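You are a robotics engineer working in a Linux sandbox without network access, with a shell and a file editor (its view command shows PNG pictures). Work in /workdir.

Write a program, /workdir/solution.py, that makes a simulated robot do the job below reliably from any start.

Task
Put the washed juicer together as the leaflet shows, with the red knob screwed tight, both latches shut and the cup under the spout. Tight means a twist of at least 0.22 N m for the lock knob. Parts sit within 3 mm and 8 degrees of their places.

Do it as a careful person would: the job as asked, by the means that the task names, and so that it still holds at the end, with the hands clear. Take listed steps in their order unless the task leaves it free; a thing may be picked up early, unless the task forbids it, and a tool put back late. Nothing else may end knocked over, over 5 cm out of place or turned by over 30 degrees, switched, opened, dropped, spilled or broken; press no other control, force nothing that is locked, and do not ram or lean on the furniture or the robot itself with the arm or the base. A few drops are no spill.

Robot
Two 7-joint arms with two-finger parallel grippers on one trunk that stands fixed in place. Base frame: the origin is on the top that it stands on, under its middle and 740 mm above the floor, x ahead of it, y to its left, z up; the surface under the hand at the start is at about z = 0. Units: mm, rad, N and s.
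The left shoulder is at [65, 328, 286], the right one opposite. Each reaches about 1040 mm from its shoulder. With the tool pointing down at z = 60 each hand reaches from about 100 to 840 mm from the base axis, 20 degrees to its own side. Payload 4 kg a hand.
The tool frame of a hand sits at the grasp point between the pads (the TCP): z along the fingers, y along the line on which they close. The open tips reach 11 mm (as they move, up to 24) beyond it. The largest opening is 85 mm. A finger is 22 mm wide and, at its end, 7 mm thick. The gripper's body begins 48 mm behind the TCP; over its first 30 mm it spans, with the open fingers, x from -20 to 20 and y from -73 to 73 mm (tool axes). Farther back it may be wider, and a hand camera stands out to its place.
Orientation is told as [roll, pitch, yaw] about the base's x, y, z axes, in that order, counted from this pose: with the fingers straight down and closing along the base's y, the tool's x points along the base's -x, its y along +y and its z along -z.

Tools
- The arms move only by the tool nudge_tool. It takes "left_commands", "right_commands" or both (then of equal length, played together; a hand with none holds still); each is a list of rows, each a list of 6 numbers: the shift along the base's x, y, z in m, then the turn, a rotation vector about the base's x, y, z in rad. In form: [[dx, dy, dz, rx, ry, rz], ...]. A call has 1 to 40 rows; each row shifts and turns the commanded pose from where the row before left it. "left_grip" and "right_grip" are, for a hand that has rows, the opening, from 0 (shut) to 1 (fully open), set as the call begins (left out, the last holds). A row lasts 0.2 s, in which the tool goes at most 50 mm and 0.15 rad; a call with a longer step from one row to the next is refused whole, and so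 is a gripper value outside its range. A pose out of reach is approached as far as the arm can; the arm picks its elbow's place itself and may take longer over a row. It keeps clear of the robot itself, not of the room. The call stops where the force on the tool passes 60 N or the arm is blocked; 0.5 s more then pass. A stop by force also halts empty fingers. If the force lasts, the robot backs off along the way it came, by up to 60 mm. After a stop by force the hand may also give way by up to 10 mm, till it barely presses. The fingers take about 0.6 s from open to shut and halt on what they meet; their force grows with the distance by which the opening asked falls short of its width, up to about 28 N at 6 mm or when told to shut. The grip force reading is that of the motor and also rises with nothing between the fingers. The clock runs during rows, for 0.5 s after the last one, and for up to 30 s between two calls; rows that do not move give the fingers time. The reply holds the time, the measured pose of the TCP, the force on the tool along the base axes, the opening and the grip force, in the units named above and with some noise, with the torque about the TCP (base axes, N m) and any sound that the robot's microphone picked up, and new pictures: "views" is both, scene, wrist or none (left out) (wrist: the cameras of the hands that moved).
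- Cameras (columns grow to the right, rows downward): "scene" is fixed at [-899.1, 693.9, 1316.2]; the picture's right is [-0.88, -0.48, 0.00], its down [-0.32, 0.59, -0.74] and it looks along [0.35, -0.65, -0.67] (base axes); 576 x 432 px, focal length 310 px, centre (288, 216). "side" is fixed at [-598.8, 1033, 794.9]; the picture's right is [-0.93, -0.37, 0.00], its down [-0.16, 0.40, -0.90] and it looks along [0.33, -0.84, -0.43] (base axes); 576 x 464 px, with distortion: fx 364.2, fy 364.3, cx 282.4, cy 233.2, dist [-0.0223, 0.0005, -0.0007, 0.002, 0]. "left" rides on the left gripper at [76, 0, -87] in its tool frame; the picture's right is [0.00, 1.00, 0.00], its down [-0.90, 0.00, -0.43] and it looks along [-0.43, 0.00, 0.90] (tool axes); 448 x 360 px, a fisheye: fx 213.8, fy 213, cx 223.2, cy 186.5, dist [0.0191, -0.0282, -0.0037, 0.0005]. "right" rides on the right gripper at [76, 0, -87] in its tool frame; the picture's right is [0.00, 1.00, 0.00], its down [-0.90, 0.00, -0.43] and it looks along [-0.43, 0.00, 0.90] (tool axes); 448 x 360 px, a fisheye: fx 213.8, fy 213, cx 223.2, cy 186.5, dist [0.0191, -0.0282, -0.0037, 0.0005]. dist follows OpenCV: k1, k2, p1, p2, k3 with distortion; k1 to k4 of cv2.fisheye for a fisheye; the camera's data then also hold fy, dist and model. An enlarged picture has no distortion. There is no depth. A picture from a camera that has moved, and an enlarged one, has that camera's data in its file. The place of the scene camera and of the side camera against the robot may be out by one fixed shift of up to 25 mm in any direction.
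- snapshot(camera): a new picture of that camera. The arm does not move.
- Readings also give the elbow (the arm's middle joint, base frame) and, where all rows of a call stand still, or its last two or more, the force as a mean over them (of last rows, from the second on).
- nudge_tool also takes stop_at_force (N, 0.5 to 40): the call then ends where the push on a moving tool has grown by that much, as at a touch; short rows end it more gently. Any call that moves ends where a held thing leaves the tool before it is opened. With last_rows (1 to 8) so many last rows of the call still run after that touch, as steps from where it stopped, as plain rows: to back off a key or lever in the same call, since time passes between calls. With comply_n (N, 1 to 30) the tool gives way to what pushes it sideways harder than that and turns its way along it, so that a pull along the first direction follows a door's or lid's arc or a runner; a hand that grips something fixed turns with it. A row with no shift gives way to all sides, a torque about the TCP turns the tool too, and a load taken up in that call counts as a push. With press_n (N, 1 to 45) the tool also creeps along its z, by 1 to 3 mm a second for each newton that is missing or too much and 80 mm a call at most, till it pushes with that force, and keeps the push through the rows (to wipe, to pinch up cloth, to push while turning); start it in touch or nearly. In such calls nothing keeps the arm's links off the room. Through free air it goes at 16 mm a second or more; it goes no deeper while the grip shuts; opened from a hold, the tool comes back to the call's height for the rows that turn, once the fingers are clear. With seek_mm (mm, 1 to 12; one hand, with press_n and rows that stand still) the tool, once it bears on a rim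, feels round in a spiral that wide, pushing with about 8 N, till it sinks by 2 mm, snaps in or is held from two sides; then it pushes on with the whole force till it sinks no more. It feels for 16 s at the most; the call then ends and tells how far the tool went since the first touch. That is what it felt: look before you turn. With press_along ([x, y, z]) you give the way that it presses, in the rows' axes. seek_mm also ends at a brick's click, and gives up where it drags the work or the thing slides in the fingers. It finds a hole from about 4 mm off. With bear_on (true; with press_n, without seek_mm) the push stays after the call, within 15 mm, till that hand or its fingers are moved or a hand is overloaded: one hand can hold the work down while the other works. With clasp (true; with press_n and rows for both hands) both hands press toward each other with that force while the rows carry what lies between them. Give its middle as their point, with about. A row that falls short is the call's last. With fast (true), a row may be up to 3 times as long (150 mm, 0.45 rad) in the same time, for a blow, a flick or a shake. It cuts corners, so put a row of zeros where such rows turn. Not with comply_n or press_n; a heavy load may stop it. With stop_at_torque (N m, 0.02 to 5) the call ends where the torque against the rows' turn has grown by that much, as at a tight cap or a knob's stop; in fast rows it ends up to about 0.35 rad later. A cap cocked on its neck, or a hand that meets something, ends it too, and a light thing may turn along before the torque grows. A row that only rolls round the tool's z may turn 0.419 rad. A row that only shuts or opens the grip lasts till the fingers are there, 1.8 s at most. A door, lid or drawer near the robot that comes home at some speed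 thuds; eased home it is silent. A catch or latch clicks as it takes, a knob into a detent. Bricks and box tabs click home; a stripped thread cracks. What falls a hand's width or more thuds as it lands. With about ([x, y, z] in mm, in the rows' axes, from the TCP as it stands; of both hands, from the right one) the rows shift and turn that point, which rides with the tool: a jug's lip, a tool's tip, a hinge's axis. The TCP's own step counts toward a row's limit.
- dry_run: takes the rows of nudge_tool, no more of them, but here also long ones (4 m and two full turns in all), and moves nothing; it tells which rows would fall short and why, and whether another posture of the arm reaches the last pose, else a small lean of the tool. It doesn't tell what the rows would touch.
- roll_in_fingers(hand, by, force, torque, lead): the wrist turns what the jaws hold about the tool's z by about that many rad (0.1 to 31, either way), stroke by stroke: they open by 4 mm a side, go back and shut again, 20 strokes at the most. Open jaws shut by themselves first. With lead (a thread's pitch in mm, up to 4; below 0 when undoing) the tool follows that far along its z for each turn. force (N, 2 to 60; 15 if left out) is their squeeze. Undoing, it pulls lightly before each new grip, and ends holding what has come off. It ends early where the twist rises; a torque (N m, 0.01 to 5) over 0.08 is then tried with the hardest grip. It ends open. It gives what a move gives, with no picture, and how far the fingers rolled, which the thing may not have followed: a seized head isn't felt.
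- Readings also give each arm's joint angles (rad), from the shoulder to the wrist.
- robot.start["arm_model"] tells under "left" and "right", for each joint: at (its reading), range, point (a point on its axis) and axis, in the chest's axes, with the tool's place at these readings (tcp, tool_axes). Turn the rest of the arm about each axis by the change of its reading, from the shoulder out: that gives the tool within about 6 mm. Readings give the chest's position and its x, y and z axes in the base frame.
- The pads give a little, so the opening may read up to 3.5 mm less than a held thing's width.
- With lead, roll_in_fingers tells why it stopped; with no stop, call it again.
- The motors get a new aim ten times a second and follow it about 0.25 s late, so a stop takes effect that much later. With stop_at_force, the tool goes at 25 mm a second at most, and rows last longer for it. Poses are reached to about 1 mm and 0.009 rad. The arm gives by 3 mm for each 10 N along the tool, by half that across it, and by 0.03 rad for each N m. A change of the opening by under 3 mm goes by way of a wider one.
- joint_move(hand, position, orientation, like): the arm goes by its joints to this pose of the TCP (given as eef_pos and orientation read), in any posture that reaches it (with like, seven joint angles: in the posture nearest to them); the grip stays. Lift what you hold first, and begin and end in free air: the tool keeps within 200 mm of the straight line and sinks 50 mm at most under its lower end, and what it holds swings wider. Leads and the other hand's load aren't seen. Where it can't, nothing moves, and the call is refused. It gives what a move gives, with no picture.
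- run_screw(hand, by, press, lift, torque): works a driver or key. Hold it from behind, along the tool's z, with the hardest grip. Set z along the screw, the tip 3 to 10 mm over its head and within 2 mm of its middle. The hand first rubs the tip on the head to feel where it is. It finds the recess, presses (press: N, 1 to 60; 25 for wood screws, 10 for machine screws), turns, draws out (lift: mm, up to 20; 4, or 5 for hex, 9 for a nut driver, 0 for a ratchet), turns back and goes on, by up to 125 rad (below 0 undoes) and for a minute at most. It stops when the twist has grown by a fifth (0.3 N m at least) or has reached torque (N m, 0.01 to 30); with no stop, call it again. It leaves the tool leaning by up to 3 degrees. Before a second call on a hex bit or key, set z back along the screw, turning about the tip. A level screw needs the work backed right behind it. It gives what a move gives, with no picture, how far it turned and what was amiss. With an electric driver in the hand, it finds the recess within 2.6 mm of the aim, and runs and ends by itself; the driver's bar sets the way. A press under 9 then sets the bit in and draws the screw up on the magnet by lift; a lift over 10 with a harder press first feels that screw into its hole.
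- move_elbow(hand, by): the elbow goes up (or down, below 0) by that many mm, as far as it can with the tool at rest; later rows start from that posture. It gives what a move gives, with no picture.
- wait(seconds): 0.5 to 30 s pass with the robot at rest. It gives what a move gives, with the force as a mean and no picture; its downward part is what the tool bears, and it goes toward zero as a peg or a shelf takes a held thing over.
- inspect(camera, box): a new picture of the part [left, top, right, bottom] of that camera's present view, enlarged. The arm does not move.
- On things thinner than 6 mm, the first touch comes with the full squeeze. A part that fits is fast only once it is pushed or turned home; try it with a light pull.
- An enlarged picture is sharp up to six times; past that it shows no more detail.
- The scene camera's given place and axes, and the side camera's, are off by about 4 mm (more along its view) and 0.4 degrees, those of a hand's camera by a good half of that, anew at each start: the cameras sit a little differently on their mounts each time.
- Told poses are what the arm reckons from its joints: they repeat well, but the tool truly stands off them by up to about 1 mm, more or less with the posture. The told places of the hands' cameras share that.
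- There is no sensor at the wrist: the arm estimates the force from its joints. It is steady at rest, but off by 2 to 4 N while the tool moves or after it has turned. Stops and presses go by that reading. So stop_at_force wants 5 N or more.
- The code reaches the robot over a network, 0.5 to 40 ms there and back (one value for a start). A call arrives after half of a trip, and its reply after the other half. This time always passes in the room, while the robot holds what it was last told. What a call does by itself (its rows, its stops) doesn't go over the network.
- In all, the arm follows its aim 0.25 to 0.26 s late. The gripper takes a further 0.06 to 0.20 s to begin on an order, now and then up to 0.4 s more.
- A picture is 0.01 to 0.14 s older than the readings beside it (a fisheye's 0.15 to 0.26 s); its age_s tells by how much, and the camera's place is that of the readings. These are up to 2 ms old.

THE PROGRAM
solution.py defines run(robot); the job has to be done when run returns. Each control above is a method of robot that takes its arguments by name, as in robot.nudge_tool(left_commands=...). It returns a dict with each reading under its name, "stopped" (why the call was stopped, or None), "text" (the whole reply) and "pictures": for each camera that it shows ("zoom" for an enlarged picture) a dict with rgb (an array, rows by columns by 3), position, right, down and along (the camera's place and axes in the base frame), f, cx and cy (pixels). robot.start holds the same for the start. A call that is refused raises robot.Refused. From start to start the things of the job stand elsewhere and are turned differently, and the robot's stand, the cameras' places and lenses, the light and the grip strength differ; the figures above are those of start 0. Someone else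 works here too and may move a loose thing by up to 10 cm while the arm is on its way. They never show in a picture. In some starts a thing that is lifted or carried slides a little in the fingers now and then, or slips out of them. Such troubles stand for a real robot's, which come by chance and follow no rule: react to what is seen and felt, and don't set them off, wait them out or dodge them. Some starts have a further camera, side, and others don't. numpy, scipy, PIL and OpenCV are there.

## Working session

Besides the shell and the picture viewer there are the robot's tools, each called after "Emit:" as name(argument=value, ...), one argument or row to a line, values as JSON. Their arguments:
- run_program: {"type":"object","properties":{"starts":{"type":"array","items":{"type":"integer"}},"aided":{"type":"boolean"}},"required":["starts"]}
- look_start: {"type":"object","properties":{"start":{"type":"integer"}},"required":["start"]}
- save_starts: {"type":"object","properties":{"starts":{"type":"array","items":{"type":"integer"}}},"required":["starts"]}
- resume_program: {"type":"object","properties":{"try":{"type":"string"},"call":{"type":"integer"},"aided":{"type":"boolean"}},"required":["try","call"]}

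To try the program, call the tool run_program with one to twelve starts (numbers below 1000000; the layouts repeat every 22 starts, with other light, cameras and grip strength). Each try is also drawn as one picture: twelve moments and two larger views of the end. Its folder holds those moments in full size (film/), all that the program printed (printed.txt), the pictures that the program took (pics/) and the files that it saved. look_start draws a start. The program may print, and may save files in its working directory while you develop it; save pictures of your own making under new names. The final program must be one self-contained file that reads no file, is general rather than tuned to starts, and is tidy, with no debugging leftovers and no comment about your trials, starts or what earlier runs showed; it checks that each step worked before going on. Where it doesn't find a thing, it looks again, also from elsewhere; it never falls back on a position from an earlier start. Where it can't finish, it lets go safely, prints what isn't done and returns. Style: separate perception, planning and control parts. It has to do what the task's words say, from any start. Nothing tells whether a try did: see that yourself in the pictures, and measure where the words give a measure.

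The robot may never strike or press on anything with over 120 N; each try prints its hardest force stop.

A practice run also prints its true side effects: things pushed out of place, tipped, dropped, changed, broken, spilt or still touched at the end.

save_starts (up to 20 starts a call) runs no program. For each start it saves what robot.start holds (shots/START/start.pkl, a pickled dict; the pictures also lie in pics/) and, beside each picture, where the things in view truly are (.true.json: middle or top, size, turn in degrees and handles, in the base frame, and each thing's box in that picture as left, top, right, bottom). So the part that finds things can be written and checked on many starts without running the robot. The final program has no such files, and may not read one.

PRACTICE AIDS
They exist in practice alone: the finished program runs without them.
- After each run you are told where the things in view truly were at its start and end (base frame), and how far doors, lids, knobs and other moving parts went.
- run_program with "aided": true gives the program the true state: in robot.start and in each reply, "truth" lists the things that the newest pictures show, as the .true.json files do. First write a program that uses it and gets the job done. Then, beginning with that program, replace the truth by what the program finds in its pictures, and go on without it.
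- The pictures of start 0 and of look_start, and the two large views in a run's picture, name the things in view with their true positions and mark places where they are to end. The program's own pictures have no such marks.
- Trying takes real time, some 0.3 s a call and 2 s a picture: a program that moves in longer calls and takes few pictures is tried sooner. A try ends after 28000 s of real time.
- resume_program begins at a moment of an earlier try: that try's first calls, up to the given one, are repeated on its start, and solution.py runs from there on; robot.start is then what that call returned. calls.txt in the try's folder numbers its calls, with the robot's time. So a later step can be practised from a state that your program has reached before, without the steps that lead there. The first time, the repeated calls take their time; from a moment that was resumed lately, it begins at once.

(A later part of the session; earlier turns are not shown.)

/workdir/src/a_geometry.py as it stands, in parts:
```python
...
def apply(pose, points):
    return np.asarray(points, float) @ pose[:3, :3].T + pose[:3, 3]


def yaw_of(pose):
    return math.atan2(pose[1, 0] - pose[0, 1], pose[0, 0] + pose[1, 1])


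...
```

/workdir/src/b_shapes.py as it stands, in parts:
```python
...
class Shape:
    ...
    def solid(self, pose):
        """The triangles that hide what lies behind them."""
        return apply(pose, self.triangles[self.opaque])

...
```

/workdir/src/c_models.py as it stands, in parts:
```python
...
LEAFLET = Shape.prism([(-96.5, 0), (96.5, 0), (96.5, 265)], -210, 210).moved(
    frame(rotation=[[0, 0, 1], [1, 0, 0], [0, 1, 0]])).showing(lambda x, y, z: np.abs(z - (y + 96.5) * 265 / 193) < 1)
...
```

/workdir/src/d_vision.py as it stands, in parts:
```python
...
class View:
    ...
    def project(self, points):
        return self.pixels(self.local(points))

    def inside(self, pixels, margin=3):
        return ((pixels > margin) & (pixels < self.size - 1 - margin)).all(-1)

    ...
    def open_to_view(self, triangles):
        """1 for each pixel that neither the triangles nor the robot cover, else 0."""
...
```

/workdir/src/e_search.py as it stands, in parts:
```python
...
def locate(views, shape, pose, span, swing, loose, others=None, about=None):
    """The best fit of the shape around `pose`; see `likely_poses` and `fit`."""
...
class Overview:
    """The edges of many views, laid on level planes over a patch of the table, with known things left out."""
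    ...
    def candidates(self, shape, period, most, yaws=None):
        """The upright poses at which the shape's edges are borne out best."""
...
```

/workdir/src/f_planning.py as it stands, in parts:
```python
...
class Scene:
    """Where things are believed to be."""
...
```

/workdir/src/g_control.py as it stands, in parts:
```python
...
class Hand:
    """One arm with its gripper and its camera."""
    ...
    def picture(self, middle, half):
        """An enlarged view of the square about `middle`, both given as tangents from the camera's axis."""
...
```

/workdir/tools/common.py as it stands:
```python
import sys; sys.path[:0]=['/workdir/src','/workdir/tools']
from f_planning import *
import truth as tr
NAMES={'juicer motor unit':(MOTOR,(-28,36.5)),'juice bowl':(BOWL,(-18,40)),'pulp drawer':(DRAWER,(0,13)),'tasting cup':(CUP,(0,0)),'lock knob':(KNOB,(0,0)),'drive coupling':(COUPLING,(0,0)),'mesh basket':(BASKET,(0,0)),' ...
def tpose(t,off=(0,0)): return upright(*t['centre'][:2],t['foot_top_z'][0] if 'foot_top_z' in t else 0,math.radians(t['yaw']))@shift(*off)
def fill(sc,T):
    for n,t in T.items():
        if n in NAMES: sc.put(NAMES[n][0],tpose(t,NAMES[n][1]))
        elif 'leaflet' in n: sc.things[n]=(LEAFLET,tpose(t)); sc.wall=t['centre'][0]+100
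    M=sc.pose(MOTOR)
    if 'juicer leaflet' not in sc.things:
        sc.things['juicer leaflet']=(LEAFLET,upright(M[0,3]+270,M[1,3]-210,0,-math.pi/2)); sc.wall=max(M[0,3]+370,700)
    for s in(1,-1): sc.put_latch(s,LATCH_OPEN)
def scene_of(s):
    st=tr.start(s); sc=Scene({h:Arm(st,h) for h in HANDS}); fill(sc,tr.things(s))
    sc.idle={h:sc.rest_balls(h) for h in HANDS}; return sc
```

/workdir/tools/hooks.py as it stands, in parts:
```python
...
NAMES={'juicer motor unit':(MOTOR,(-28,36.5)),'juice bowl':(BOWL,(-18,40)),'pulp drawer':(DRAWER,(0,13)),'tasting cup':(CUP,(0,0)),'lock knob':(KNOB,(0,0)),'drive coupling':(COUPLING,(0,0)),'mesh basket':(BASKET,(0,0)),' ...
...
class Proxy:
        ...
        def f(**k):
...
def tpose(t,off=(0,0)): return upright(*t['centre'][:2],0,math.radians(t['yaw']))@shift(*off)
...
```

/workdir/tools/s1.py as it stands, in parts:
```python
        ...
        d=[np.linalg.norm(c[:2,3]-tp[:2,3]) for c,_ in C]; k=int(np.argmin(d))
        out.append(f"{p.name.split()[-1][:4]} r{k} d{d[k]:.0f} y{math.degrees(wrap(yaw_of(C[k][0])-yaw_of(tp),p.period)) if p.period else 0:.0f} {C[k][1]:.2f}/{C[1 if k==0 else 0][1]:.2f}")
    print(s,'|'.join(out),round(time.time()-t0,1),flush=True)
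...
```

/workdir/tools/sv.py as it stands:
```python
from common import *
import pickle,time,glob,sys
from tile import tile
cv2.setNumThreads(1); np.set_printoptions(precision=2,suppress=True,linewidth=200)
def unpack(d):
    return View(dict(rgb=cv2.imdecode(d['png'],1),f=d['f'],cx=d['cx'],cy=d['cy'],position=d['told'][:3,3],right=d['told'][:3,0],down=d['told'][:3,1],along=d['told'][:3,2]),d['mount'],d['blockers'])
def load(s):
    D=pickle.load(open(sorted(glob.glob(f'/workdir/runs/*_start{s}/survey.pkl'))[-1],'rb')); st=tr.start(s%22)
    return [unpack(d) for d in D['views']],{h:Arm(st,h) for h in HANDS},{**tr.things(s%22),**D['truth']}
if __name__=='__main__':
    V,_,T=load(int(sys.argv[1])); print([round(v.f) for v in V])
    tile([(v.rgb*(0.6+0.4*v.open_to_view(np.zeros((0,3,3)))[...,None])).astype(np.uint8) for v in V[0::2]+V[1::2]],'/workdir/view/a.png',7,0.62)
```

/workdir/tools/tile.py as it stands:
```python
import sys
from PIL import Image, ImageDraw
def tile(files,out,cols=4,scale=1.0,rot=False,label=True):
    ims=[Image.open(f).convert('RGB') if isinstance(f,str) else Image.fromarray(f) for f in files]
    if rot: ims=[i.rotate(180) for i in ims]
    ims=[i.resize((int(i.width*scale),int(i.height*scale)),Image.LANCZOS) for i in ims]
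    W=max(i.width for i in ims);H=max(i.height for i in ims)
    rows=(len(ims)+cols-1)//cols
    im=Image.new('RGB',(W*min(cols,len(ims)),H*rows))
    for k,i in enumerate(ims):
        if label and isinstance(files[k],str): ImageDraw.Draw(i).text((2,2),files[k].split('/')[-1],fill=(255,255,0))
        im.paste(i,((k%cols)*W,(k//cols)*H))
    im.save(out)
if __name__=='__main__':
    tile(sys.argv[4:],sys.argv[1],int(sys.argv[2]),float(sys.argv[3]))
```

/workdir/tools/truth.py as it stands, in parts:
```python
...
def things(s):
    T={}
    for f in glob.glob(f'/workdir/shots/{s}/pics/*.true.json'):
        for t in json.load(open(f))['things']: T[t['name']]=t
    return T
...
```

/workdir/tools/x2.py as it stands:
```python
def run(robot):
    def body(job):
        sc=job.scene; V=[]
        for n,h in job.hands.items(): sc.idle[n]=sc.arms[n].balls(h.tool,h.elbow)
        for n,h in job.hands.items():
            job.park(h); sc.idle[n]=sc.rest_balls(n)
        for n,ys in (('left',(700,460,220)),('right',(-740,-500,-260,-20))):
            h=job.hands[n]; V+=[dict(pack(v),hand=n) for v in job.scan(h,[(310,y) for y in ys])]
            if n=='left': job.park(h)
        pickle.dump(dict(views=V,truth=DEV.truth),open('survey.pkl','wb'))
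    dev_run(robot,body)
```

Emit:
run_program(
  starts=[33,34,35,36,37,38,39,40,41,42,43],
  aided=true,
)

```text
start 33: the program ran to its end; ended at 41 s after 42 calls; force stops 0; side effects: none; picture: runs/013_start33/film.png
truly, at the start (base frame, mm): juicer motor unit middle [399.0, -206.0, 72.0], turned -10.0 degrees; pulp drawer middle [206.0, -452.0, 39.0], turned -48.0 degrees; juice bowl middle [402.0, -534.0, 23.0], turned 5.0 degrees; seal collar middle [234.0, 188.0, 8.0], turned 57.0 degrees; drive coupling middle [145.0, 292.0, 8.0], turned 14.0 degrees; mesh basket middle [492.0, 20.0, 19.0], turned -67.0 degrees; juicer cover middle [432.0, 210.0, 40.0], turned -94.0 degrees; feed dish middle [280.0, 0.0, 15.0], turned -90.0 degrees; food pusher middle [-13.0, 106.0, 43.0], turned -38.0 degrees; spout tip middle [114.0, 94.0, 13.0], turned -148.0 degrees; tasting cup middle [134.0, -182.0, 40.0], turned 21.0 degrees; lock knob middle [154.0, -67.0, 11.0], turned -162.0 degrees; right lid latch middle [481.0, -253.0, 106.0], turned to 30.0 degrees (shut 0.0, open 30.0); left lid latch middle [252.0, -211.0, 106.0], turned to 30.0 degrees (shut 0.0, open 30.0); juicer leaflet middle [648.0, -334.0, 133.0], turned -90.0 degrees; cane trough middle [500.0, 450.0, 12.0], turned -90.0 degrees
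truly, at the end (base frame, mm): juicer motor unit middle [399.0, -206.0, 72.0], turned -10.0 degrees; pulp drawer middle [206.0, -452.0, 39.0], turned -48.0 degrees; juice bowl middle [402.0, -534.0, 23.0], turned 5.0 degrees; seal collar middle [234.0, 188.0, 8.0], turned 57.0 degrees; drive coupling middle [145.0, 292.0, 8.0], turned 14.0 degrees; mesh basket middle [492.0, 20.0, 19.0], turned -67.0 degrees; juicer cover middle [432.0, 210.0, 40.0], turned -94.0 degrees; feed dish middle [280.0, 0.0, 15.0], turned -90.0 degrees; food pusher middle [-13.0, 106.0, 43.0], turned -38.0 degrees; spout tip middle [114.0, 94.0, 13.0], turned -148.0 degrees; tasting cup middle [134.0, -182.0, 40.0], turned 21.0 degrees; lock knob middle [154.0, -67.0, 11.0], turned -162.0 degrees; left lid latch middle [252.0, -211.0, 106.0], turned to 30.0 degrees (shut 0.0, open 30.0); thumb nut middle [195.0, 653.0, 8.0], turned -90.0 degrees; thumb nut middle [195.0, 597.0, 8.0], turned -90.0 degrees; bridge bar middle [195.0, 743.0, 8.0], turned 0.0 degrees
truly, parts that move: right lid latch turns from 0 (shut) to 30 (open) degrees: 30 at the start, 30 to 30 on the way, 30 at the end; left lid latch turns from 0 (shut) to 30 (open) degrees: 30 at the start, 30 to 30 on the way, 30 at the end
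clock 41 real 73 cpu 3 mem 122

start 34: the program ran to its end; ended at 42 s after 42 calls; force stops 0; side effects: none; picture: runs/013_start34/film.png
truly, at the start (base frame, mm): juicer motor unit middle [392.0, -243.0, 72.0], turned 179.0 degrees; pulp drawer middle [134.0, -459.0, 39.0], turned 144.0 degrees; juice bowl middle [396.0, -503.0, 23.0], turned 170.0 degrees; seal collar middle [88.0, 213.0, 8.0], turned -146.0 degrees; drive coupling middle [184.0, -239.0, 8.0], turned -86.0 degrees; mesh basket middle [481.0, -19.0, 19.0], turned 66.0 degrees; juicer cover middle [542.0, 202.0, 40.0], turned 71.0 degrees; feed dish middle [303.0, -9.0, 15.0], turned -176.0 degrees; food pusher middle [274.0, 235.0, 43.0], turned -6.0 degrees; spout tip middle [272.0, 136.0, 13.0], turned -140.0 degrees; tasting cup middle [188.0, -344.0, 40.0], turned -164.0 degrees; lock knob middle [78.0, -164.0, 11.0], turned -154.0 degrees; right lid latch middle [304.0, -209.0, 106.0], turned to 30.0 degrees (shut 0.0, open 30.0); left lid latch middle [537.0, -214.0, 106.0], turned to 30.0 degrees (shut 0.0, open 30.0); juicer leaflet middle [635.0, -329.0, 133.0], turned -86.0 degrees
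truly, at the end (base frame, mm): juicer motor unit middle [392.0, -243.0, 72.0], turned 179.0 degrees; pulp drawer middle [134.0, -459.0, 39.0], turned 144.0 degrees; juice bowl middle [396.0, -503.0, 23.0], turned 170.0 degrees; seal collar middle [88.0, 213.0, 8.0], turned -146.0 degrees; drive coupling middle [184.0, -239.0, 8.0], turned -86.0 degrees; mesh basket middle [481.0, -19.0, 19.0], turned 66.0 degrees; juicer cover middle [542.0, 202.0, 40.0], turned 71.0 degrees; feed dish middle [303.0, -9.0, 15.0], turned -176.0 degrees; food pusher middle [274.0, 235.0, 43.0], turned -6.0 degrees; spout tip middle [272.0, 136.0, 13.0], turned -140.0 degrees; tasting cup middle [188.0, -344.0, 40.0], turned -164.0 degrees; lock knob middle [78.0, -164.0, 11.0], turned -154.0 degrees; right lid latch middle [304.0, -209.0, 106.0], turned to 30.0 degrees (shut 0.0, open 30.0); thumb nut middle [195.0, 653.0, 8.0], turned -90.0 degrees; thumb nut middle [195.0, 597.0, 8.0], turned -90.0 degrees; bridge bar middle [195.0, 743.0, 8.0], turned 0.0 degrees
truly, parts that move: right lid latch turns from 0 (shut) to 30 (open) degrees: 30 at the start, 30 to 30 on the way, 30 at the end; left lid latch turns from 0 (shut) to 30 (open) degrees: 30 at the start, 30 to 30 on the way, 30 at the end
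clock 42 real 77 cpu 3 mem 123

start 35: the program ran to its end; ended at 42 s after 42 calls; force stops 0; side effects: none; picture: runs/013_start35/film.png
truly, at the start (base frame, mm): juicer motor unit middle [391.0, -125.0, 72.0], turned -5.0 degrees; pulp drawer middle [116.0, -442.0, 39.0], turned 103.0 degrees; juice bowl middle [415.0, -368.0, 23.0], turned -90.0 degrees; seal collar middle [237.0, 53.0, 8.0], turned -4.0 degrees; drive coupling middle [148.0, 383.0, 8.0], turned -179.0 degrees; mesh basket middle [605.0, 72.0, 19.0], turned -160.0 degrees; juicer cover middle [315.0, 332.0, 40.0], turned -93.0 degrees; feed dish middle [342.0, 106.0, 15.0], turned 91.0 degrees; food pusher middle [93.0, 124.0, 43.0], turned 167.0 degrees; spout tip middle [217.0, -193.0, 13.0], turned 52.0 degrees; tasting cup middle [52.0, -201.0, 40.0], turned 165.0 degrees; lock knob middle [221.0, -276.0, 11.0], turned 35.0 degrees; right lid latch middle [477.0, -164.0, 106.0], turned to 30.0 degrees (shut 0.0, open 30.0); juicer leaflet middle [647.0, -250.0, 133.0], turned -90.0 degrees; left lid latch middle [245.0, -145.0, 106.0], turned to 30.0 degrees (shut 0.0, open 30.0)
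truly, at the end (base frame, mm): juicer motor unit middle [391.0, -125.0, 72.0], turned -5.0 degrees; pulp drawer middle [116.0, -442.0, 39.0], turned 103.0 degrees; juice bowl middle [415.0, -368.0, 23.0], turned -90.0 degrees; seal collar middle [237.0, 53.0, 8.0], turned -4.0 degrees; drive coupling middle [148.0, 383.0, 8.0], turned -179.0 degrees; mesh basket middle [605.0, 72.0, 19.0], turned -160.0 degrees; juicer cover middle [315.0, 332.0, 40.0], turned -93.0 degrees; feed dish middle [342.0, 106.0, 15.0], turned 91.0 degrees; food pusher middle [93.0, 124.0, 43.0], turned 167.0 degrees; spout tip middle [217.0, -193.0, 13.0], turned 52.0 degrees; tasting cup middle [52.0, -201.0, 40.0], turned 165.0 degrees; lock knob middle [221.0, -276.0, 11.0], turned 35.0 degrees; left lid latch middle [245.0, -145.0, 106.0], turned to 30.0 degrees (shut 0.0, open 30.0); right lid latch middle [477.0, -164.0, 106.0], turned to 30.0 degrees (shut 0.0, open 30.0); thumb nut middle [195.0, 641.0, 8.0], turned -90.0 degrees; thumb nut middle [195.0, 697.0, 8.0], turned -90.0 degrees
truly, parts that move: right lid latch turns from 0 (shut) to 30 (open) degrees: 30 at the start, 30 to 30 on the way, 30 at the end; left lid latch turns from 0 (shut) to 30 (open) degrees: 30 at the start, 30 to 30 on the way, 30 at the end
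clock 42 real 76 cpu 3 mem 122

start 36: the program ran to its end; ended at 43 s after 43 calls; force stops 0; side effects: none; picture: runs/013_start36/film.png
truly, at the start (base frame, mm): juicer motor unit middle [379.0, -217.0, 72.0], turned -89.0 degrees; pulp drawer middle [83.0, -533.0, 39.0], turned 57.0 degrees; juice bowl middle [350.0, -475.0, 23.0], turned -87.0 degrees; seal collar middle [122.0, 121.0, 8.0], turned -79.0 degrees; drive coupling middle [90.0, -56.0, 8.0], turned 88.0 degrees; mesh basket middle [584.0, -4.0, 19.0], turned -108.0 degrees; juicer cover middle [401.0, 208.0, 40.0], turned -73.0 degrees; feed dish middle [359.0, 4.0, 15.0], turned -94.0 degrees; food pusher middle [217.0, 287.0, 43.0], turned 88.0 degrees; spout tip middle [248.0, 71.0, 13.0], turned 1.0 degrees; tasting cup middle [195.0, -140.0, 40.0], turned -83.0 degrees; lock knob middle [212.0, -347.0, 11.0], turned -69.0 degrees; left lid latch middle [345.0, -73.0, 106.0], turned to 30.0 degrees (shut 0.0, open 30.0); right lid latch middle [349.0, -306.0, 106.0], turned to 30.0 degrees (shut 0.0, open 30.0); juicer leaflet middle [647.0, -327.0, 133.0], turned -90.0 degrees; crank middle [249.0, 394.0, 13.0], turned -90.0 degrees
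truly, at the end (base frame, mm): juicer motor unit middle [379.0, -217.0, 72.0], turned -89.0 degrees; pulp drawer middle [83.0, -533.0, 39.0], turned 57.0 degrees; juice bowl middle [350.0, -475.0, 23.0], turned -87.0 degrees; seal collar middle [122.0, 121.0, 8.0], turned -79.0 degrees; drive coupling middle [90.0, -56.0, 8.0], turned 88.0 degrees; mesh basket middle [584.0, -4.0, 19.0], turned -108.0 degrees; juicer cover middle [401.0, 208.0, 40.0], turned -73.0 degrees; feed dish middle [359.0, 4.0, 15.0], turned -94.0 degrees; food pusher middle [217.0, 287.0, 43.0], turned 88.0 degrees; spout tip middle [248.0, 71.0, 13.0], turned 1.0 degrees; tasting cup middle [195.0, -140.0, 40.0], turned -83.0 degrees; lock knob middle [212.0, -347.0, 11.0], turned -69.0 degrees; left lid latch middle [345.0, -73.0, 106.0], turned to 30.0 degrees (shut 0.0, open 30.0); thumb nut middle [195.0, 653.0, 8.0], turned -90.0 degrees; thumb nut middle [195.0, 597.0, 8.0], turned -90.0 degrees; bridge bar middle [195.0, 743.0, 8.0], turned 0.0 degrees
truly, parts that move: left lid latch turns from 0 (shut) to 30 (open) degrees: 30 at the start, 30 to 30 on the way, 30 at the end; right lid latch turns from 0 (shut) to 30 (open) degrees: 30 at the start, 30 to 30 on the way, 30 at the end
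clock 42 real 76 cpu 3 mem 123

start 37: the program ran to its end; ended at 35 s after 41 calls; force stops 0; side effects: none; picture: runs/013_start37/film.png
truly, at the start (base frame, mm): juicer motor unit middle [323.0, -334.0, 72.0], turned -97.0 degrees; pulp drawer middle [145.0, -742.0, 39.0], turned -163.0 degrees; juice bowl middle [334.0, -589.0, 23.0], turned -92.0 degrees; seal collar middle [26.0, -112.0, 8.0], turned -165.0 degrees; drive coupling middle [87.0, -14.0, 8.0], turned -82.0 degrees; mesh basket middle [575.0, -174.0, 19.0], turned 63.0 degrees; juicer cover middle [429.0, 86.0, 40.0], turned 90.0 degrees; feed dish middle [269.0, -86.0, 15.0], turned -74.0 degrees; food pusher middle [186.0, 113.0, 43.0], turned -36.0 degrees; spout tip middle [50.0, -233.0, 13.0], turned -7.0 degrees; tasting cup middle [92.0, -519.0, 40.0], turned -113.0 degrees; lock knob middle [42.0, -448.0, 11.0], turned -168.0 degrees; right lid latch middle [281.0, -418.0, 106.0], turned to 30.0 degrees (shut 0.0, open 30.0); juicer leaflet middle [590.0, -515.0, 133.0], turned -90.0 degrees; left lid latch middle [310.0, -186.0, 106.0], turned to 30.0 degrees (shut 0.0, open 30.0); cane trough middle [450.0, 300.0, 12.0], turned -90.0 degrees
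truly, at the end (base frame, mm): juicer motor unit middle [323.0, -334.0, 72.0], turned -97.0 degrees; pulp drawer middle [145.0, -742.0, 39.0], turned -163.0 degrees; juice bowl middle [334.0, -589.0, 23.0], turned -92.0 degrees; seal collar middle [26.0, -112.0, 8.0], turned -165.0 degrees; drive coupling middle [87.0, -14.0, 8.0], turned -82.0 degrees; mesh basket middle [575.0, -174.0, 19.0], turned 63.0 degrees; juicer cover middle [429.0, 86.0, 40.0], turned 90.0 degrees; feed dish middle [269.0, -86.0, 15.0], turned -74.0 degrees; food pusher middle [186.0, 113.0, 43.0], turned -36.0 degrees; spout tip middle [50.0, -233.0, 13.0], turned -7.0 degrees; tasting cup middle [92.0, -519.0, 40.0], turned -113.0 degrees; lock knob middle [42.0, -448.0, 11.0], turned -168.0 degrees; left lid latch middle [310.0, -186.0, 106.0], turned to 30.0 degrees (shut 0.0, open 30.0); bridge bar middle [145.0, 593.0, 8.0], turned 0.0 degrees; bridge bar middle [145.0, 715.0, 8.0], turned 0.0 degrees; thumb nut middle [145.0, 503.0, 8.0], turned -90.0 degrees
truly, parts that move: right lid latch turns from 0 (shut) to 30 (open) degrees: 30 at the start, 30 to 30 on the way, 30 at the end; left lid latch turns from 0 (shut) to 30 (open) degrees: 30 at the start, 30 to 30 on the way, 30 at the end
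clock 34 real 68 cpu 3 mem 123

start 38: the program ran to its end; ended at 36 s after 41 calls; force stops 0; side effects: none; picture: runs/013_start38/film.png
truly, at the start (base frame, mm): juicer motor unit middle [375.0, -419.0, 72.0], turned -95.0 degrees; pulp drawer middle [169.0, -791.0, 39.0], turned 131.0 degrees; juice bowl middle [384.0, -682.0, 23.0], turned -73.0 degrees; seal collar middle [159.0, -232.0, 8.0], turned -96.0 degrees; drive coupling middle [189.0, -354.0, 8.0], turned 101.0 degrees; mesh basket middle [466.0, -145.0, 19.0], turned 83.0 degrees; juicer cover middle [526.0, 28.0, 40.0], turned -88.0 degrees; feed dish middle [278.0, -206.0, 15.0], turned -93.0 degrees; food pusher middle [204.0, 54.0, 43.0], turned -50.0 degrees; spout tip middle [68.0, -71.0, 13.0], turned -23.0 degrees; tasting cup middle [70.0, -535.0, 40.0], turned -52.0 degrees; lock knob middle [207.0, -456.0, 11.0], turned 27.0 degrees; right lid latch middle [337.0, -505.0, 106.0], turned to 30.0 degrees (shut 0.0, open 30.0); left lid latch middle [356.0, -273.0, 106.0], turned to 30.0 degrees (shut 0.0, open 30.0); juicer leaflet middle [643.0, -540.0, 133.0], turned -90.0 degrees; cane trough middle [500.0, 250.0, 12.0], turned -90.0 degrees
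truly, at the end (base frame, mm): juicer motor unit middle [375.0, -419.0, 72.0], turned -95.0 degrees; pulp drawer middle [169.0, -791.0, 39.0], turned 131.0 degrees; juice bowl middle [384.0, -682.0, 23.0], turned -73.0 degrees; seal collar middle [159.0, -232.0, 8.0], turned -96.0 degrees; drive coupling middle [189.0, -354.0, 8.0], turned 101.0 degrees; mesh basket middle [466.0, -145.0, 19.0], turned 83.0 degrees; juicer cover middle [526.0, 28.0, 40.0], turned -88.0 degrees; feed dish middle [278.0, -206.0, 15.0], turned -93.0 degrees; food pusher middle [204.0, 54.0, 43.0], turned -50.0 degrees; spout tip middle [68.0, -71.0, 13.0], turned -23.0 degrees; tasting cup middle [70.0, -535.0, 40.0], turned -52.0 degrees; lock knob middle [207.0, -456.0, 11.0], turned 27.0 degrees; bridge bar middle [195.0, 665.0, 8.0], turned 0.0 degrees; black bearing block middle [202.0, 755.0, 18.0], turned -90.0 degrees; bridge bar middle [195.0, 543.0, 8.0], turned 0.0 degrees; white bearing block middle [202.0, 810.0, 26.0], turned -90.0 degrees
truly, parts that move: right lid latch turns from 0 (shut) to 30 (open) degrees: 30 at the start, 30 to 30 on the way, 30 at the end; left lid latch turns from 0 (shut) to 30 (open) degrees: 30 at the start, 30 to 30 on the way, 30 at the end
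clock 36 real 70 cpu 3 mem 122

start 39: the program ran to its end; ended at 42 s after 43 calls; force stops 0; side effects: none; picture: runs/013_start39/film.png
truly, at the start (base frame, mm): juicer motor unit middle [368.0, -233.0, 72.0], turned -86.0 degrees; pulp drawer middle [133.0, -467.0, 39.0], turned 7.0 degrees; juice bowl middle [415.0, -468.0, 23.0], turned -90.0 degrees; seal collar middle [126.0, -41.0, 8.0], turned 132.0 degrees; drive coupling middle [138.0, -132.0, 8.0], turned -39.0 degrees; mesh basket middle [641.0, 3.0, 19.0], turned -55.0 degrees; juicer cover middle [443.0, 219.0, 40.0], turned -95.0 degrees; feed dish middle [365.0, 8.0, 15.0], turned -162.0 degrees; food pusher middle [106.0, 125.0, 43.0], turned 21.0 degrees; spout tip middle [176.0, 151.0, 13.0], turned -1.0 degrees; tasting cup middle [247.0, -518.0, 40.0], turned -149.0 degrees; lock knob middle [176.0, -253.0, 11.0], turned -178.0 degrees; left lid latch middle [327.0, -91.0, 106.0], turned to 30.0 degrees (shut 0.0, open 30.0); right lid latch middle [342.0, -324.0, 106.0], turned to 30.0 degrees (shut 0.0, open 30.0); juicer leaflet middle [645.0, -341.0, 133.0], turned -89.0 degrees; crank middle [249.0, 394.0, 13.0], turned -90.0 degrees
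truly, at the end (base frame, mm): juicer motor unit middle [368.0, -233.0, 72.0], turned -86.0 degrees; pulp drawer middle [133.0, -467.0, 39.0], turned 7.0 degrees; juice bowl middle [415.0, -468.0, 23.0], turned -90.0 degrees; seal collar middle [126.0, -41.0, 8.0], turned 132.0 degrees; drive coupling middle [138.0, -132.0, 8.0], turned -39.0 degrees; mesh basket middle [641.0, 3.0, 19.0], turned -55.0 degrees; juicer cover middle [443.0, 219.0, 40.0], turned -95.0 degrees; feed dish middle [365.0, 8.0, 15.0], turned -162.0 degrees; food pusher middle [106.0, 125.0, 43.0], turned 21.0 degrees; spout tip middle [176.0, 151.0, 13.0], turned -1.0 degrees; tasting cup middle [247.0, -518.0, 40.0], turned -149.0 degrees; lock knob middle [176.0, -253.0, 11.0], turned -178.0 degrees; left lid latch middle [327.0, -91.0, 106.0], turned to 30.0 degrees (shut 0.0, open 30.0); thumb nut middle [195.0, 653.0, 8.0], turned -90.0 degrees; thumb nut middle [195.0, 597.0, 8.0], turned -90.0 degrees; bridge bar middle [195.0, 743.0, 8.0], turned 0.0 degrees
truly, parts that move: left lid latch turns from 0 (shut) to 30 (open) degrees: 30 at the start, 30 to 30 on the way, 30 at the end; right lid latch turns from 0 (shut) to 30 (open) degrees: 30 at the start, 30 to 30 on the way, 30 at the end
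clock 42 real 78 cpu 3 mem 123

start 40: the program ran to its end; ended at 41 s after 42 calls; force stops 0; side effects: none; picture: runs/013_start40/film.png
truly, at the start (base frame, mm): juicer motor unit middle [328.0, -277.0, 72.0], turned -172.0 degrees; pulp drawer middle [215.0, -501.0, 39.0], turned -15.0 degrees; juice bowl middle [384.0, -549.0, 23.0], turned 174.0 degrees; seal collar middle [243.0, 107.0, 8.0], turned -142.0 degrees; drive coupling middle [146.0, -148.0, 8.0], turned 8.0 degrees; mesh basket middle [438.0, -55.0, 19.0], turned 150.0 degrees; juicer cover middle [420.0, 185.0, 40.0], turned -94.0 degrees; feed dish middle [202.0, -34.0, 15.0], turned -110.0 degrees; food pusher middle [243.0, 222.0, 43.0], turned 158.0 degrees; spout tip middle [105.0, 85.0, 13.0], turned 94.0 degrees; tasting cup middle [103.0, -234.0, 40.0], turned -176.0 degrees; lock knob middle [81.0, -43.0, 11.0], turned -68.0 degrees; left lid latch middle [466.0, -225.0, 106.0], turned to 30.0 degrees (shut 0.0, open 30.0); right lid latch middle [235.0, -259.0, 106.0], turned to 30.0 degrees (shut 0.0, open 30.0); juicer leaflet middle [597.0, -400.0, 133.0], turned -90.0 degrees; cane trough middle [450.0, 400.0, 12.0], turned -90.0 degrees
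truly, at the end (base frame, mm): juicer motor unit middle [328.0, -277.0, 72.0], turned -172.0 degrees; pulp drawer middle [215.0, -501.0, 39.0], turned -15.0 degrees; juice bowl middle [384.0, -549.0, 23.0], turned 174.0 degrees; seal collar middle [243.0, 107.0, 8.0], turned -142.0 degrees; drive coupling middle [146.0, -148.0, 8.0], turned 8.0 degrees; mesh basket middle [438.0, -55.0, 19.0], turned 150.0 degrees; juicer cover middle [420.0, 185.0, 40.0], turned -94.0 degrees; feed dish middle [202.0, -34.0, 15.0], turned -110.0 degrees; food pusher middle [243.0, 222.0, 43.0], turned 158.0 degrees; spout tip middle [105.0, 85.0, 13.0], turned 94.0 degrees; tasting cup middle [103.0, -234.0, 40.0], turned -176.0 degrees; lock knob middle [81.0, -43.0, 11.0], turned -68.0 degrees; bridge bar middle [145.0, 693.0, 8.0], turned 0.0 degrees; thumb nut middle [145.0, 603.0, 8.0], turned -90.0 degrees; right lid latch middle [235.0, -259.0, 106.0], turned to 30.0 degrees (shut 0.0, open 30.0); thumb nut middle [145.0, 547.0, 8.0], turned -90.0 degrees
truly, parts that move: left lid latch turns from 0 (shut) to 30 (open) degrees: 30 at the start, 30 to 30 on the way, 30 at the end; right lid latch turns from 0 (shut) to 30 (open) degrees: 30 at the start, 30 to 30 on the way, 30 at the end
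clock 41 real 78 cpu 3 mem 123

start 41: the program ran to its end; ended at 34 s after 41 calls; force stops 0; side effects: none; picture: runs/013_start41/film.png
truly, at the start (base frame, mm): juicer motor unit middle [340.0, -330.0, 72.0], turned -96.0 degrees; pulp drawer middle [167.0, -619.0, 39.0], turned 137.0 degrees; juice bowl middle [371.0, -591.0, 23.0], turned -96.0 degrees; seal collar middle [78.0, -111.0, 8.0], turned 128.0 degrees; drive coupling middle [123.0, -215.0, 8.0], turned 1.0 degrees; mesh basket middle [581.0, -138.0, 19.0], turned 164.0 degrees; juicer cover middle [449.0, 126.0, 40.0], turned -83.0 degrees; feed dish middle [341.0, -106.0, 15.0], turned -132.0 degrees; food pusher middle [164.0, 22.0, 43.0], turned -66.0 degrees; spout tip middle [67.0, 115.0, 13.0], turned 144.0 degrees; tasting cup middle [128.0, -453.0, 40.0], turned 1.0 degrees; lock knob middle [515.0, -421.0, 11.0], turned -122.0 degrees; juicer leaflet middle [647.0, -450.0, 133.0], turned -90.0 degrees; right lid latch middle [300.0, -415.0, 106.0], turned to 30.0 degrees (shut 0.0, open 30.0); left lid latch middle [322.0, -183.0, 106.0], turned to 30.0 degrees (shut 0.0, open 30.0)
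truly, at the end (base frame, mm): juicer motor unit middle [340.0, -330.0, 72.0], turned -96.0 degrees; pulp drawer middle [167.0, -619.0, 39.0], turned 137.0 degrees; juice bowl middle [371.0, -591.0, 23.0], turned -96.0 degrees; seal collar middle [78.0, -111.0, 8.0], turned 128.0 degrees; drive coupling middle [123.0, -215.0, 8.0], turned 1.0 degrees; mesh basket middle [581.0, -138.0, 19.0], turned 164.0 degrees; juicer cover middle [449.0, 126.0, 40.0], turned -83.0 degrees; feed dish middle [341.0, -106.0, 15.0], turned -132.0 degrees; food pusher middle [164.0, 22.0, 43.0], turned -66.0 degrees; spout tip middle [67.0, 115.0, 13.0], turned 144.0 degrees; tasting cup middle [128.0, -453.0, 40.0], turned 1.0 degrees; lock knob middle [515.0, -421.0, 11.0], turned -122.0 degrees; left lid latch middle [322.0, -183.0, 106.0], turned to 30.0 degrees (shut 0.0, open 30.0); bridge bar middle [195.0, 643.0, 8.0], turned 0.0 degrees; thumb nut middle [195.0, 553.0, 8.0], turned -90.0 degrees; bridge bar middle [195.0, 765.0, 8.0], turned 0.0 degrees
truly, parts that move: right lid latch turns from 0 (shut) to 30 (open) degrees: 30 at the start, 30 to 30 on the way, 30 at the end; left lid latch turns from 0 (shut) to 30 (open) degrees: 30 at the start, 30 to 30 on the way, 30 at the end
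clock 34 real 65 cpu 3 mem 123

start 42: the program ran to its end; ended at 32 s after 41 calls; force stops 0; side effects: none; picture: runs/013_start42/film.png
truly, at the start (base frame, mm): juicer motor unit middle [372.0, -431.0, 72.0], turned -176.0 degrees; pulp drawer middle [238.0, -739.0, 39.0], turned 97.0 degrees; juice bowl middle [429.0, -727.0, 23.0], turned -179.0 degrees; seal collar middle [145.0, -38.0, 8.0], turned -33.0 degrees; drive coupling middle [186.0, -376.0, 8.0], turned -71.0 degrees; mesh basket middle [477.0, -189.0, 19.0], turned -94.0 degrees; juicer cover middle [404.0, 14.0, 40.0], turned -97.0 degrees; feed dish middle [313.0, -180.0, 15.0], turned -173.0 degrees; food pusher middle [75.0, -226.0, 43.0], turned -28.0 degrees; spout tip middle [199.0, -527.0, 13.0], turned 52.0 degrees; tasting cup middle [36.0, -584.0, 40.0], turned 133.0 degrees; lock knob middle [78.0, -503.0, 11.0], turned 114.0 degrees; right lid latch middle [281.0, -406.0, 106.0], turned to 30.0 degrees (shut 0.0, open 30.0)
truly, at the end (base frame, mm): juicer motor unit middle [372.0, -431.0, 72.0], turned -176.0 degrees; pulp drawer middle [238.0, -739.0, 39.0], turned 97.0 degrees; juice bowl middle [429.0, -727.0, 23.0], turned -179.0 degrees; seal collar middle [145.0, -38.0, 8.0], turned -33.0 degrees; drive coupling middle [186.0, -376.0, 8.0], turned -71.0 degrees; mesh basket middle [477.0, -189.0, 19.0], turned -94.0 degrees; juicer cover middle [404.0, 14.0, 40.0], turned -97.0 degrees; feed dish middle [313.0, -180.0, 15.0], turned -173.0 degrees; food pusher middle [75.0, -226.0, 43.0], turned -28.0 degrees; spout tip middle [199.0, -527.0, 13.0], turned 52.0 degrees; tasting cup middle [36.0, -584.0, 40.0], turned 133.0 degrees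; lock knob middle [78.0, -503.0, 11.0], turned 114.0 degrees; bridge bar middle [195.0, 665.0, 8.0], turned 0.0 degrees; black bearing block middle [202.0, 755.0, 18.0], turned -90.0 degrees; bridge bar middle [195.0, 543.0, 8.0], turned 0.0 degrees; thumb nut middle [195.0, 453.0, 8.0], turned -90.0 degrees
truly, parts that move: right lid latch turns from 0 (shut) to 30 (open) degrees: 30 at the start, 30 to 30 on the way, 30 at the end; left lid latch turns from 0 (shut) to 30 (open) degrees: 30 at the start, 30 to 30 on the way, 30 at the end
clock 32 real 61 cpu 3 mem 123

start 43: the program ran to its end; ended at 33 s after 41 calls; force stops 0; side effects: none; picture: runs/013_start43/film.png
truly, at the start (base frame, mm): juicer motor unit middle [395.0, -686.0, 72.0], turned -98.0 degrees; pulp drawer middle [129.0, -1021.0, 39.0], turned -160.0 degrees; juice bowl middle [422.0, -965.0, 23.0], turned -90.0 degrees; seal collar middle [193.0, -389.0, 8.0], turned 69.0 degrees; drive coupling middle [210.0, -558.0, 8.0], turned 83.0 degrees; mesh basket middle [391.0, -466.0, 19.0], turned -7.0 degrees; juicer cover middle [399.0, -289.0, 40.0], turned -79.0 degrees; feed dish middle [167.0, -702.0, 15.0], turned 44.0 degrees; food pusher middle [84.0, -514.0, 43.0], turned 85.0 degrees; spout tip middle [177.0, -321.0, 13.0], turned -16.0 degrees; tasting cup middle [233.0, -887.0, 40.0], turned -147.0 degrees; lock knob middle [154.0, -820.0, 11.0], turned -149.0 degrees; left lid latch middle [383.0, -539.0, 106.0], turned to 30.0 degrees (shut 0.0, open 30.0); right lid latch middle [352.0, -770.0, 106.0], turned to 30.0 degrees (shut 0.0, open 30.0); cane mill leaflet middle [647.0, 100.0, 133.0], turned -90.0 degrees; cane trough middle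 [500.0, -50.0, 12.0], turned -90.0 degrees
truly, at the end (base frame, mm): juicer motor unit middle [395.0, -686.0, 72.0], turned -98.0 degrees; pulp drawer middle [129.0, -1021.0, 39.0], turned -160.0 degrees; juice bowl middle [422.0, -965.0, 23.0], turned -90.0 degrees; seal collar middle [193.0, -389.0, 8.0], turned 69.0 degrees; drive coupling middle [210.0, -558.0, 8.0], turned 83.0 degrees; mesh basket middle [391.0, -466.0, 19.0], turned -7.0 degrees; juicer cover middle [399.0, -289.0, 40.0], turned -79.0 degrees; feed dish middle [167.0, -702.0, 15.0], turned 44.0 degrees; food pusher middle [84.0, -514.0, 43.0], turned 85.0 degrees; spout tip middle [177.0, -321.0, 13.0], turned -16.0 degrees; tasting cup middle [233.0, -887.0, 40.0], turned -147.0 degrees; white bearing block middle [202.0, 675.0, 26.0], turned -90.0 degrees; black bearing block middle [202.0, 620.0, 18.0], turned -90.0 degrees; white bearing block middle [202.0, 510.0, 26.0], turned -90.0 degrees; bronze bearing block middle [202.0, 565.0, 9.0], turned -90.0 degrees; crank middle [250.0, -106.0, 13.0], turned -90.0 degrees
truly, parts that move: left lid latch turns from 0 (shut) to 30 (open) degrees: 30 at the start, 30 to 30 on the way, 30 at the end; right lid latch turns from 0 (shut) to 30 (open) degrees: 30 at the start, 30 to 30 on the way, 30 at the end
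clock 33 real 68 cpu 3 mem 123
```

```bash
cd /workdir/tools && grep -hv "^      \." ../runs/013_start*/log.txt | cut -c1-200 | sort | uniq -c | head; python3 sv.py 37
```

```text
[399, 401, 399, 401, 399, 401, 399, 401, 399, 401, 399, 401, 399, 401]
```

View /workdir/view/a.png

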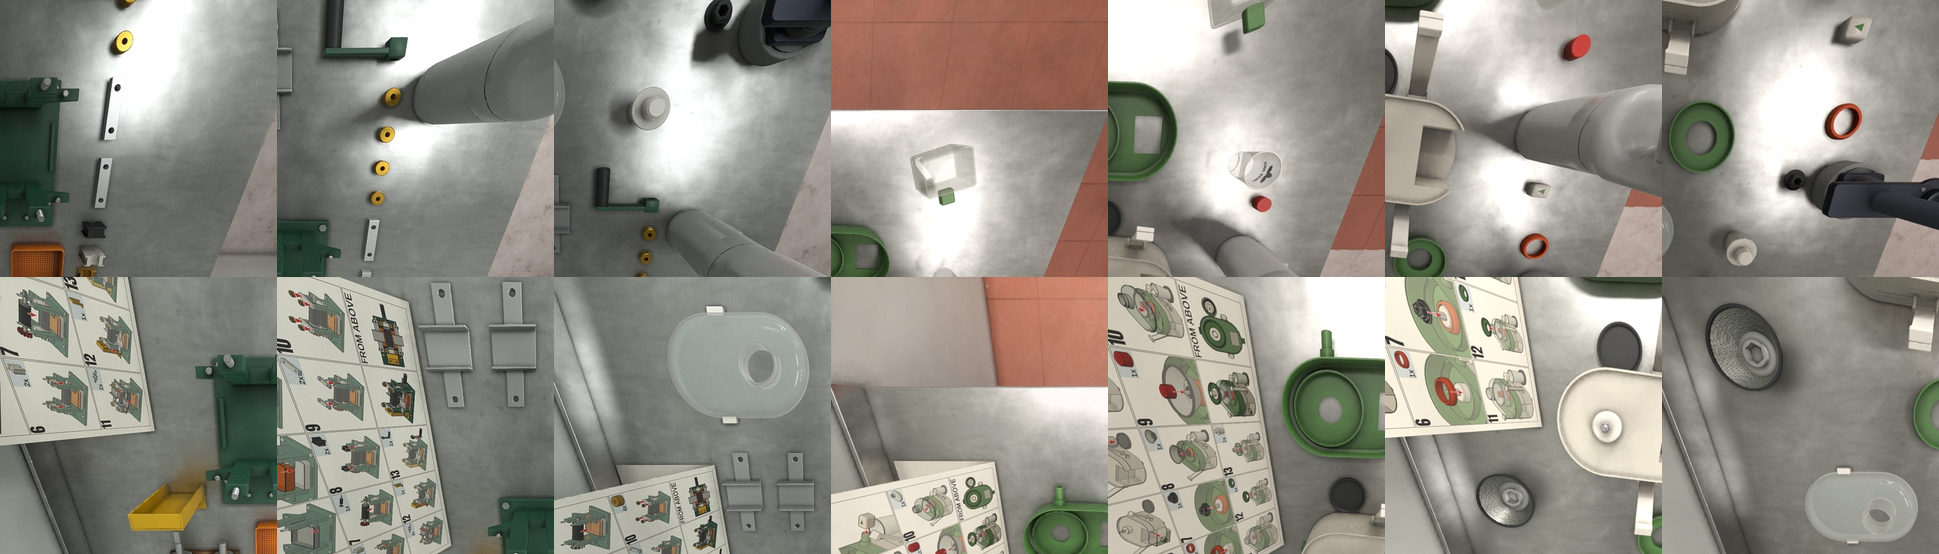

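```bash
cd /workdir
cat > tools/s2.py <<'E'
from sv import *
def tint(view,shape,pose):
    keep=view.blockers; view.blockers=keep[:0]; m=cv2.erode(1-view.open_to_view(shape.solid(pose)),np.ones((7,7),np.uint8)); view.blockers=keep
    m=(m>0)&(view.open_to_view(keep[:0])>0)
    return np.median(view.rgb[m],0) if m.sum()>10 else np.zeros(3)
for s in eval(sys.argv[1]):
    V,arms,T=load(s); sc=Scene(arms); t0=time.time()
    known=np.concatenate([sh.solid(p) for sh,p in sc.things.values()])
    O=Overview(V,(-120,-1150),(780,950),known); out=[]
    C=O.candidates(LEAFLET,0,4,np.radians(np.arange(-110,-69,1.5)))
    print(s,'leaflets',[(np.round(c[:2,3]).tolist(),round(math.degrees(yaw_of(c))),round(float(m),2)) for c,m in C],[(t['centre'][:2],t['yaw']) for n,t in T.items() if 'leaflet' in n])
    for n,(p,off) in NAMES.items():
        C=O.candidates(p.shape,p.period,12); tp=tpose(T[n],off)
        d=[np.linalg.norm(c[:2,3]-tp[:2,3]) for c,_ in C]; k=int(np.argmin(d))
        F=[(locate([v],p.shape,tp,8,.1*bool(p.period),(5,5,.7,.004,.004,.1),known),v) for v in V if v.inside(v.project(apply(tp,p.middle)),-10)]
        out.append(f"{p.name.split()[-1][:4]} r{k}"+('' if d[k]<10 else '!')+' '+','.join(f'{f.score:.2f}/{f.points}' for f,v in F)+(' '+str(tint(F[0][1],p.shape,F[0][0].pose).astype(int)).replace('  ',' ') if len(sys.argv)>2 else ''))
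    print('   ','|'.join(out),round(time.time()-t0,1),flush=True)
E
cd tools; export OMP_NUM_THREADS=1 OPENBLAS_NUM_THREADS=1; (python3 s2.py "[33,35,37]" c > /tmp/o1 2>&1 &  python3 s2.py "[38,42,43]" c > /tmp/o2 2>&1; wait); cat /tmp/o1 /tmp/o2 | cut -c1-700
```

```text
33 leaflets [([650.0, -335.0], -90, 0.46), ([650.0, 600.0], -89, 0.45), ([325.0, -175.0], -90, 0.34), ([325.0, -270.0], -90, 0.34)] [([648.0, -334.0], -90.0)]
    unit r0 0.86/531,0.87/526 [158 149 132]|bowl r0 0.78/214,0.71/599 [56 75 43]|draw r0 0.68/214,0.77/300 [70 88 56]|cup r0 0.82/131,0.88/191 [185 178 165]|knob r4 0.83/47,0.84/62 [145 51 45]|coup r0 0.77/123,0.78/87 [40 39 35]|bask r1 0.90/275,0.83/232 [65 66 58]|push r1 0.76/200,0.83/141 [132 127 114]|coll r0 0.82/125,0.94/55 [117 50 27]|dish r0 0.86/171,0.95/95,0.72/196,0.92/105 [60 78 49]|tip r0 0.87/44,0.50/32 [159 154 138]|cove r3 0.73/402 [146 141 127] 10.9
35 leaflets [([650.0, -250.0], -90, 0.43), ([650.0, 705.0], -89, 0.39), ([395.0, -80.0], -89, 0.35), ([590.0, -805.0], -89, 0.32)] [([647.0, -250.0], -90.0)]
    unit r0 0.80/351,0.84/659 [135 132 124]|bowl r0 0.69/437,0.81/632 [60 85 53]|draw r0 0.56/216,0.67/309 [ 91 121 83]|cup r0 0.80/138,0.80/211 [142 142 138]|knob r2 1.00/6,0.82/58 [117 41 38]|coup r0 0.77/105,0.79/77 [38 40 39]|bask r1 0.89/316,0.72/218 [75 78 73]|push r1 0.82/200,0.82/133 [173 173 165]|coll r0 0.86/154,0.90/107 [146 67 41]|dish r0 0.68/97,0.81/262,0.66/79,0.71/195 [56 78 49]|tip r0 0.70/32,0.67/46 [158 157 152]|cove r2 0.76/157,0.78/335,0.75/153,0.72/276 [166 165 156] 11.9
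37 leaflets [([595.0, 455.0], -90, 0.47), ([590.0, -515.0], -90, 0.47), ([300.0, -580.0], -90, 0.44), ([300.0, -475.0], -90, 0.37)] [([590.0, -515.0], -90.0), ([597.0, 450.0], -90.0)]
    unit r0 0.88/130,0.84/202,0.77/302,0.68/443 [138 132 118]|bowl r0 0.92/167,0.79/284,0.76/250,0.92/476 [64 86 52]|draw r0 0.70/243,0.87/74 [129 153 114]|cup r1 0.82/152 [187 181 171]|knob r1 0.83/57,0.82/83 [184 79 74]|coup r2 0.73/114,0.74/94 [26 27 26]|bask r0 0.78/221,0.89/316 [112 112 104]|push r1 0.83/191,0.75/135 [165 165 158]|coll r0 0.83/87,0.90/124 [115 45 22]|dish r0 0.62/148,0.41/64,0.81/239,0.94/84 [66 91 54]|tip r1 0.85/36,0.79/52 [173 166 155]|cove r3 0.79/458,0.76/344 [210 211 200] 10.4
38 leaflets [([645.0, -535.0], -89, 0.48), ([645.0, 400.0], -89, 0.47), ([325.0, -545.0], -90, 0.39), ([325.0, -375.0], -90, 0.32)] [([643.0, -540.0], -90.0)]
    unit r0 0.77/467,0.91/546 [177 169 154]|bowl r0 0.84/515,0.89/595 [71 97 58]|draw r0 0.71/249 [104 129 89]|cup r1 0.95/38,0.82/159 [220 212 201]|knob r0 0.78/54,0.87/79 [145 51 45]|coup r1 0.75/78,0.77/105 [27 27 26]|bask r0 0.89/209,0.86/295 [90 89 83]|push r0 0.73/213,0.74/147 [160 154 145]|coll r0 0.89/112,0.88/163 [131 57 36]|dish r0 0.75/190,0.89/98,0.91/247,0.93/128 [61 82 50]|tip r0 0.80/30,0.90/38 [161 155 144]|cove r3 0.64/459,0.79/388 [185 179 168] 10.8
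42 leaflets [([645.0, 400.0], -89, 0.47), ([650.0, -550.0], -89, 0.43), ([325.0, 430.0], -90, 0.32), ([375.0, 535.0], -90, 0.31)] [([646.0, -543.0], -89.0)]
    unit r0 0.88/536,0.86/532 [165 170 162]|bowl r0 0.87/617,0.87/396 [67 99 64]|draw r0 0.69/227,0.82/133 [ 86 123 83]|cup r0 0.86/113,0.86/178 [208 215 213]|knob r1 0.80/5,0.86/60,0.84/31 [68 29 28]|coup r0 0.74/81,0.82/111 [28 31 32]|bask r1 0.85/222,0.88/323 [80 88 85]|push r1 0.80/155,0.73/176 [145 150 148]|coll r0 0.84/64,0.94/36,0.93/121 [77 32 21]|dish r0 0.76/129,0.85/161,0.83/168,0.90/215 [50 77 47]|tip r0 0.90/10,0.84/36 [186 193 188]|cove r2 0.71/387,0.81/380 [168 171 166] 12.2
43 leaflets [([655.0, 100.0], -90, 0.41), ([645.0, -845.0], -90, 0.37), ([325.0, -645.0], -90, 0.32), ([325.0, -30.0], -90, 0.31)] [([647.0, 100.0], -90.0)]
Traceback (most recent call last):
  File "/workdir/tools/s2.py", line 16, in <module>
    out.append(f"{p.name.split()[-1][:4]} r{k}"+('' if d[k]<10 else '!')+' '+','.join(f'{f.score:.2f}/{f.points}' for f,v in F)+(' '+str(tint(F[0][1],p.shape,F[0][0].pose).astype(int)).replace('  ',' ') if len(sys.argv)>2 else ''))
                                                                                                                                              ~^^^
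IndexError: list index out of range
```

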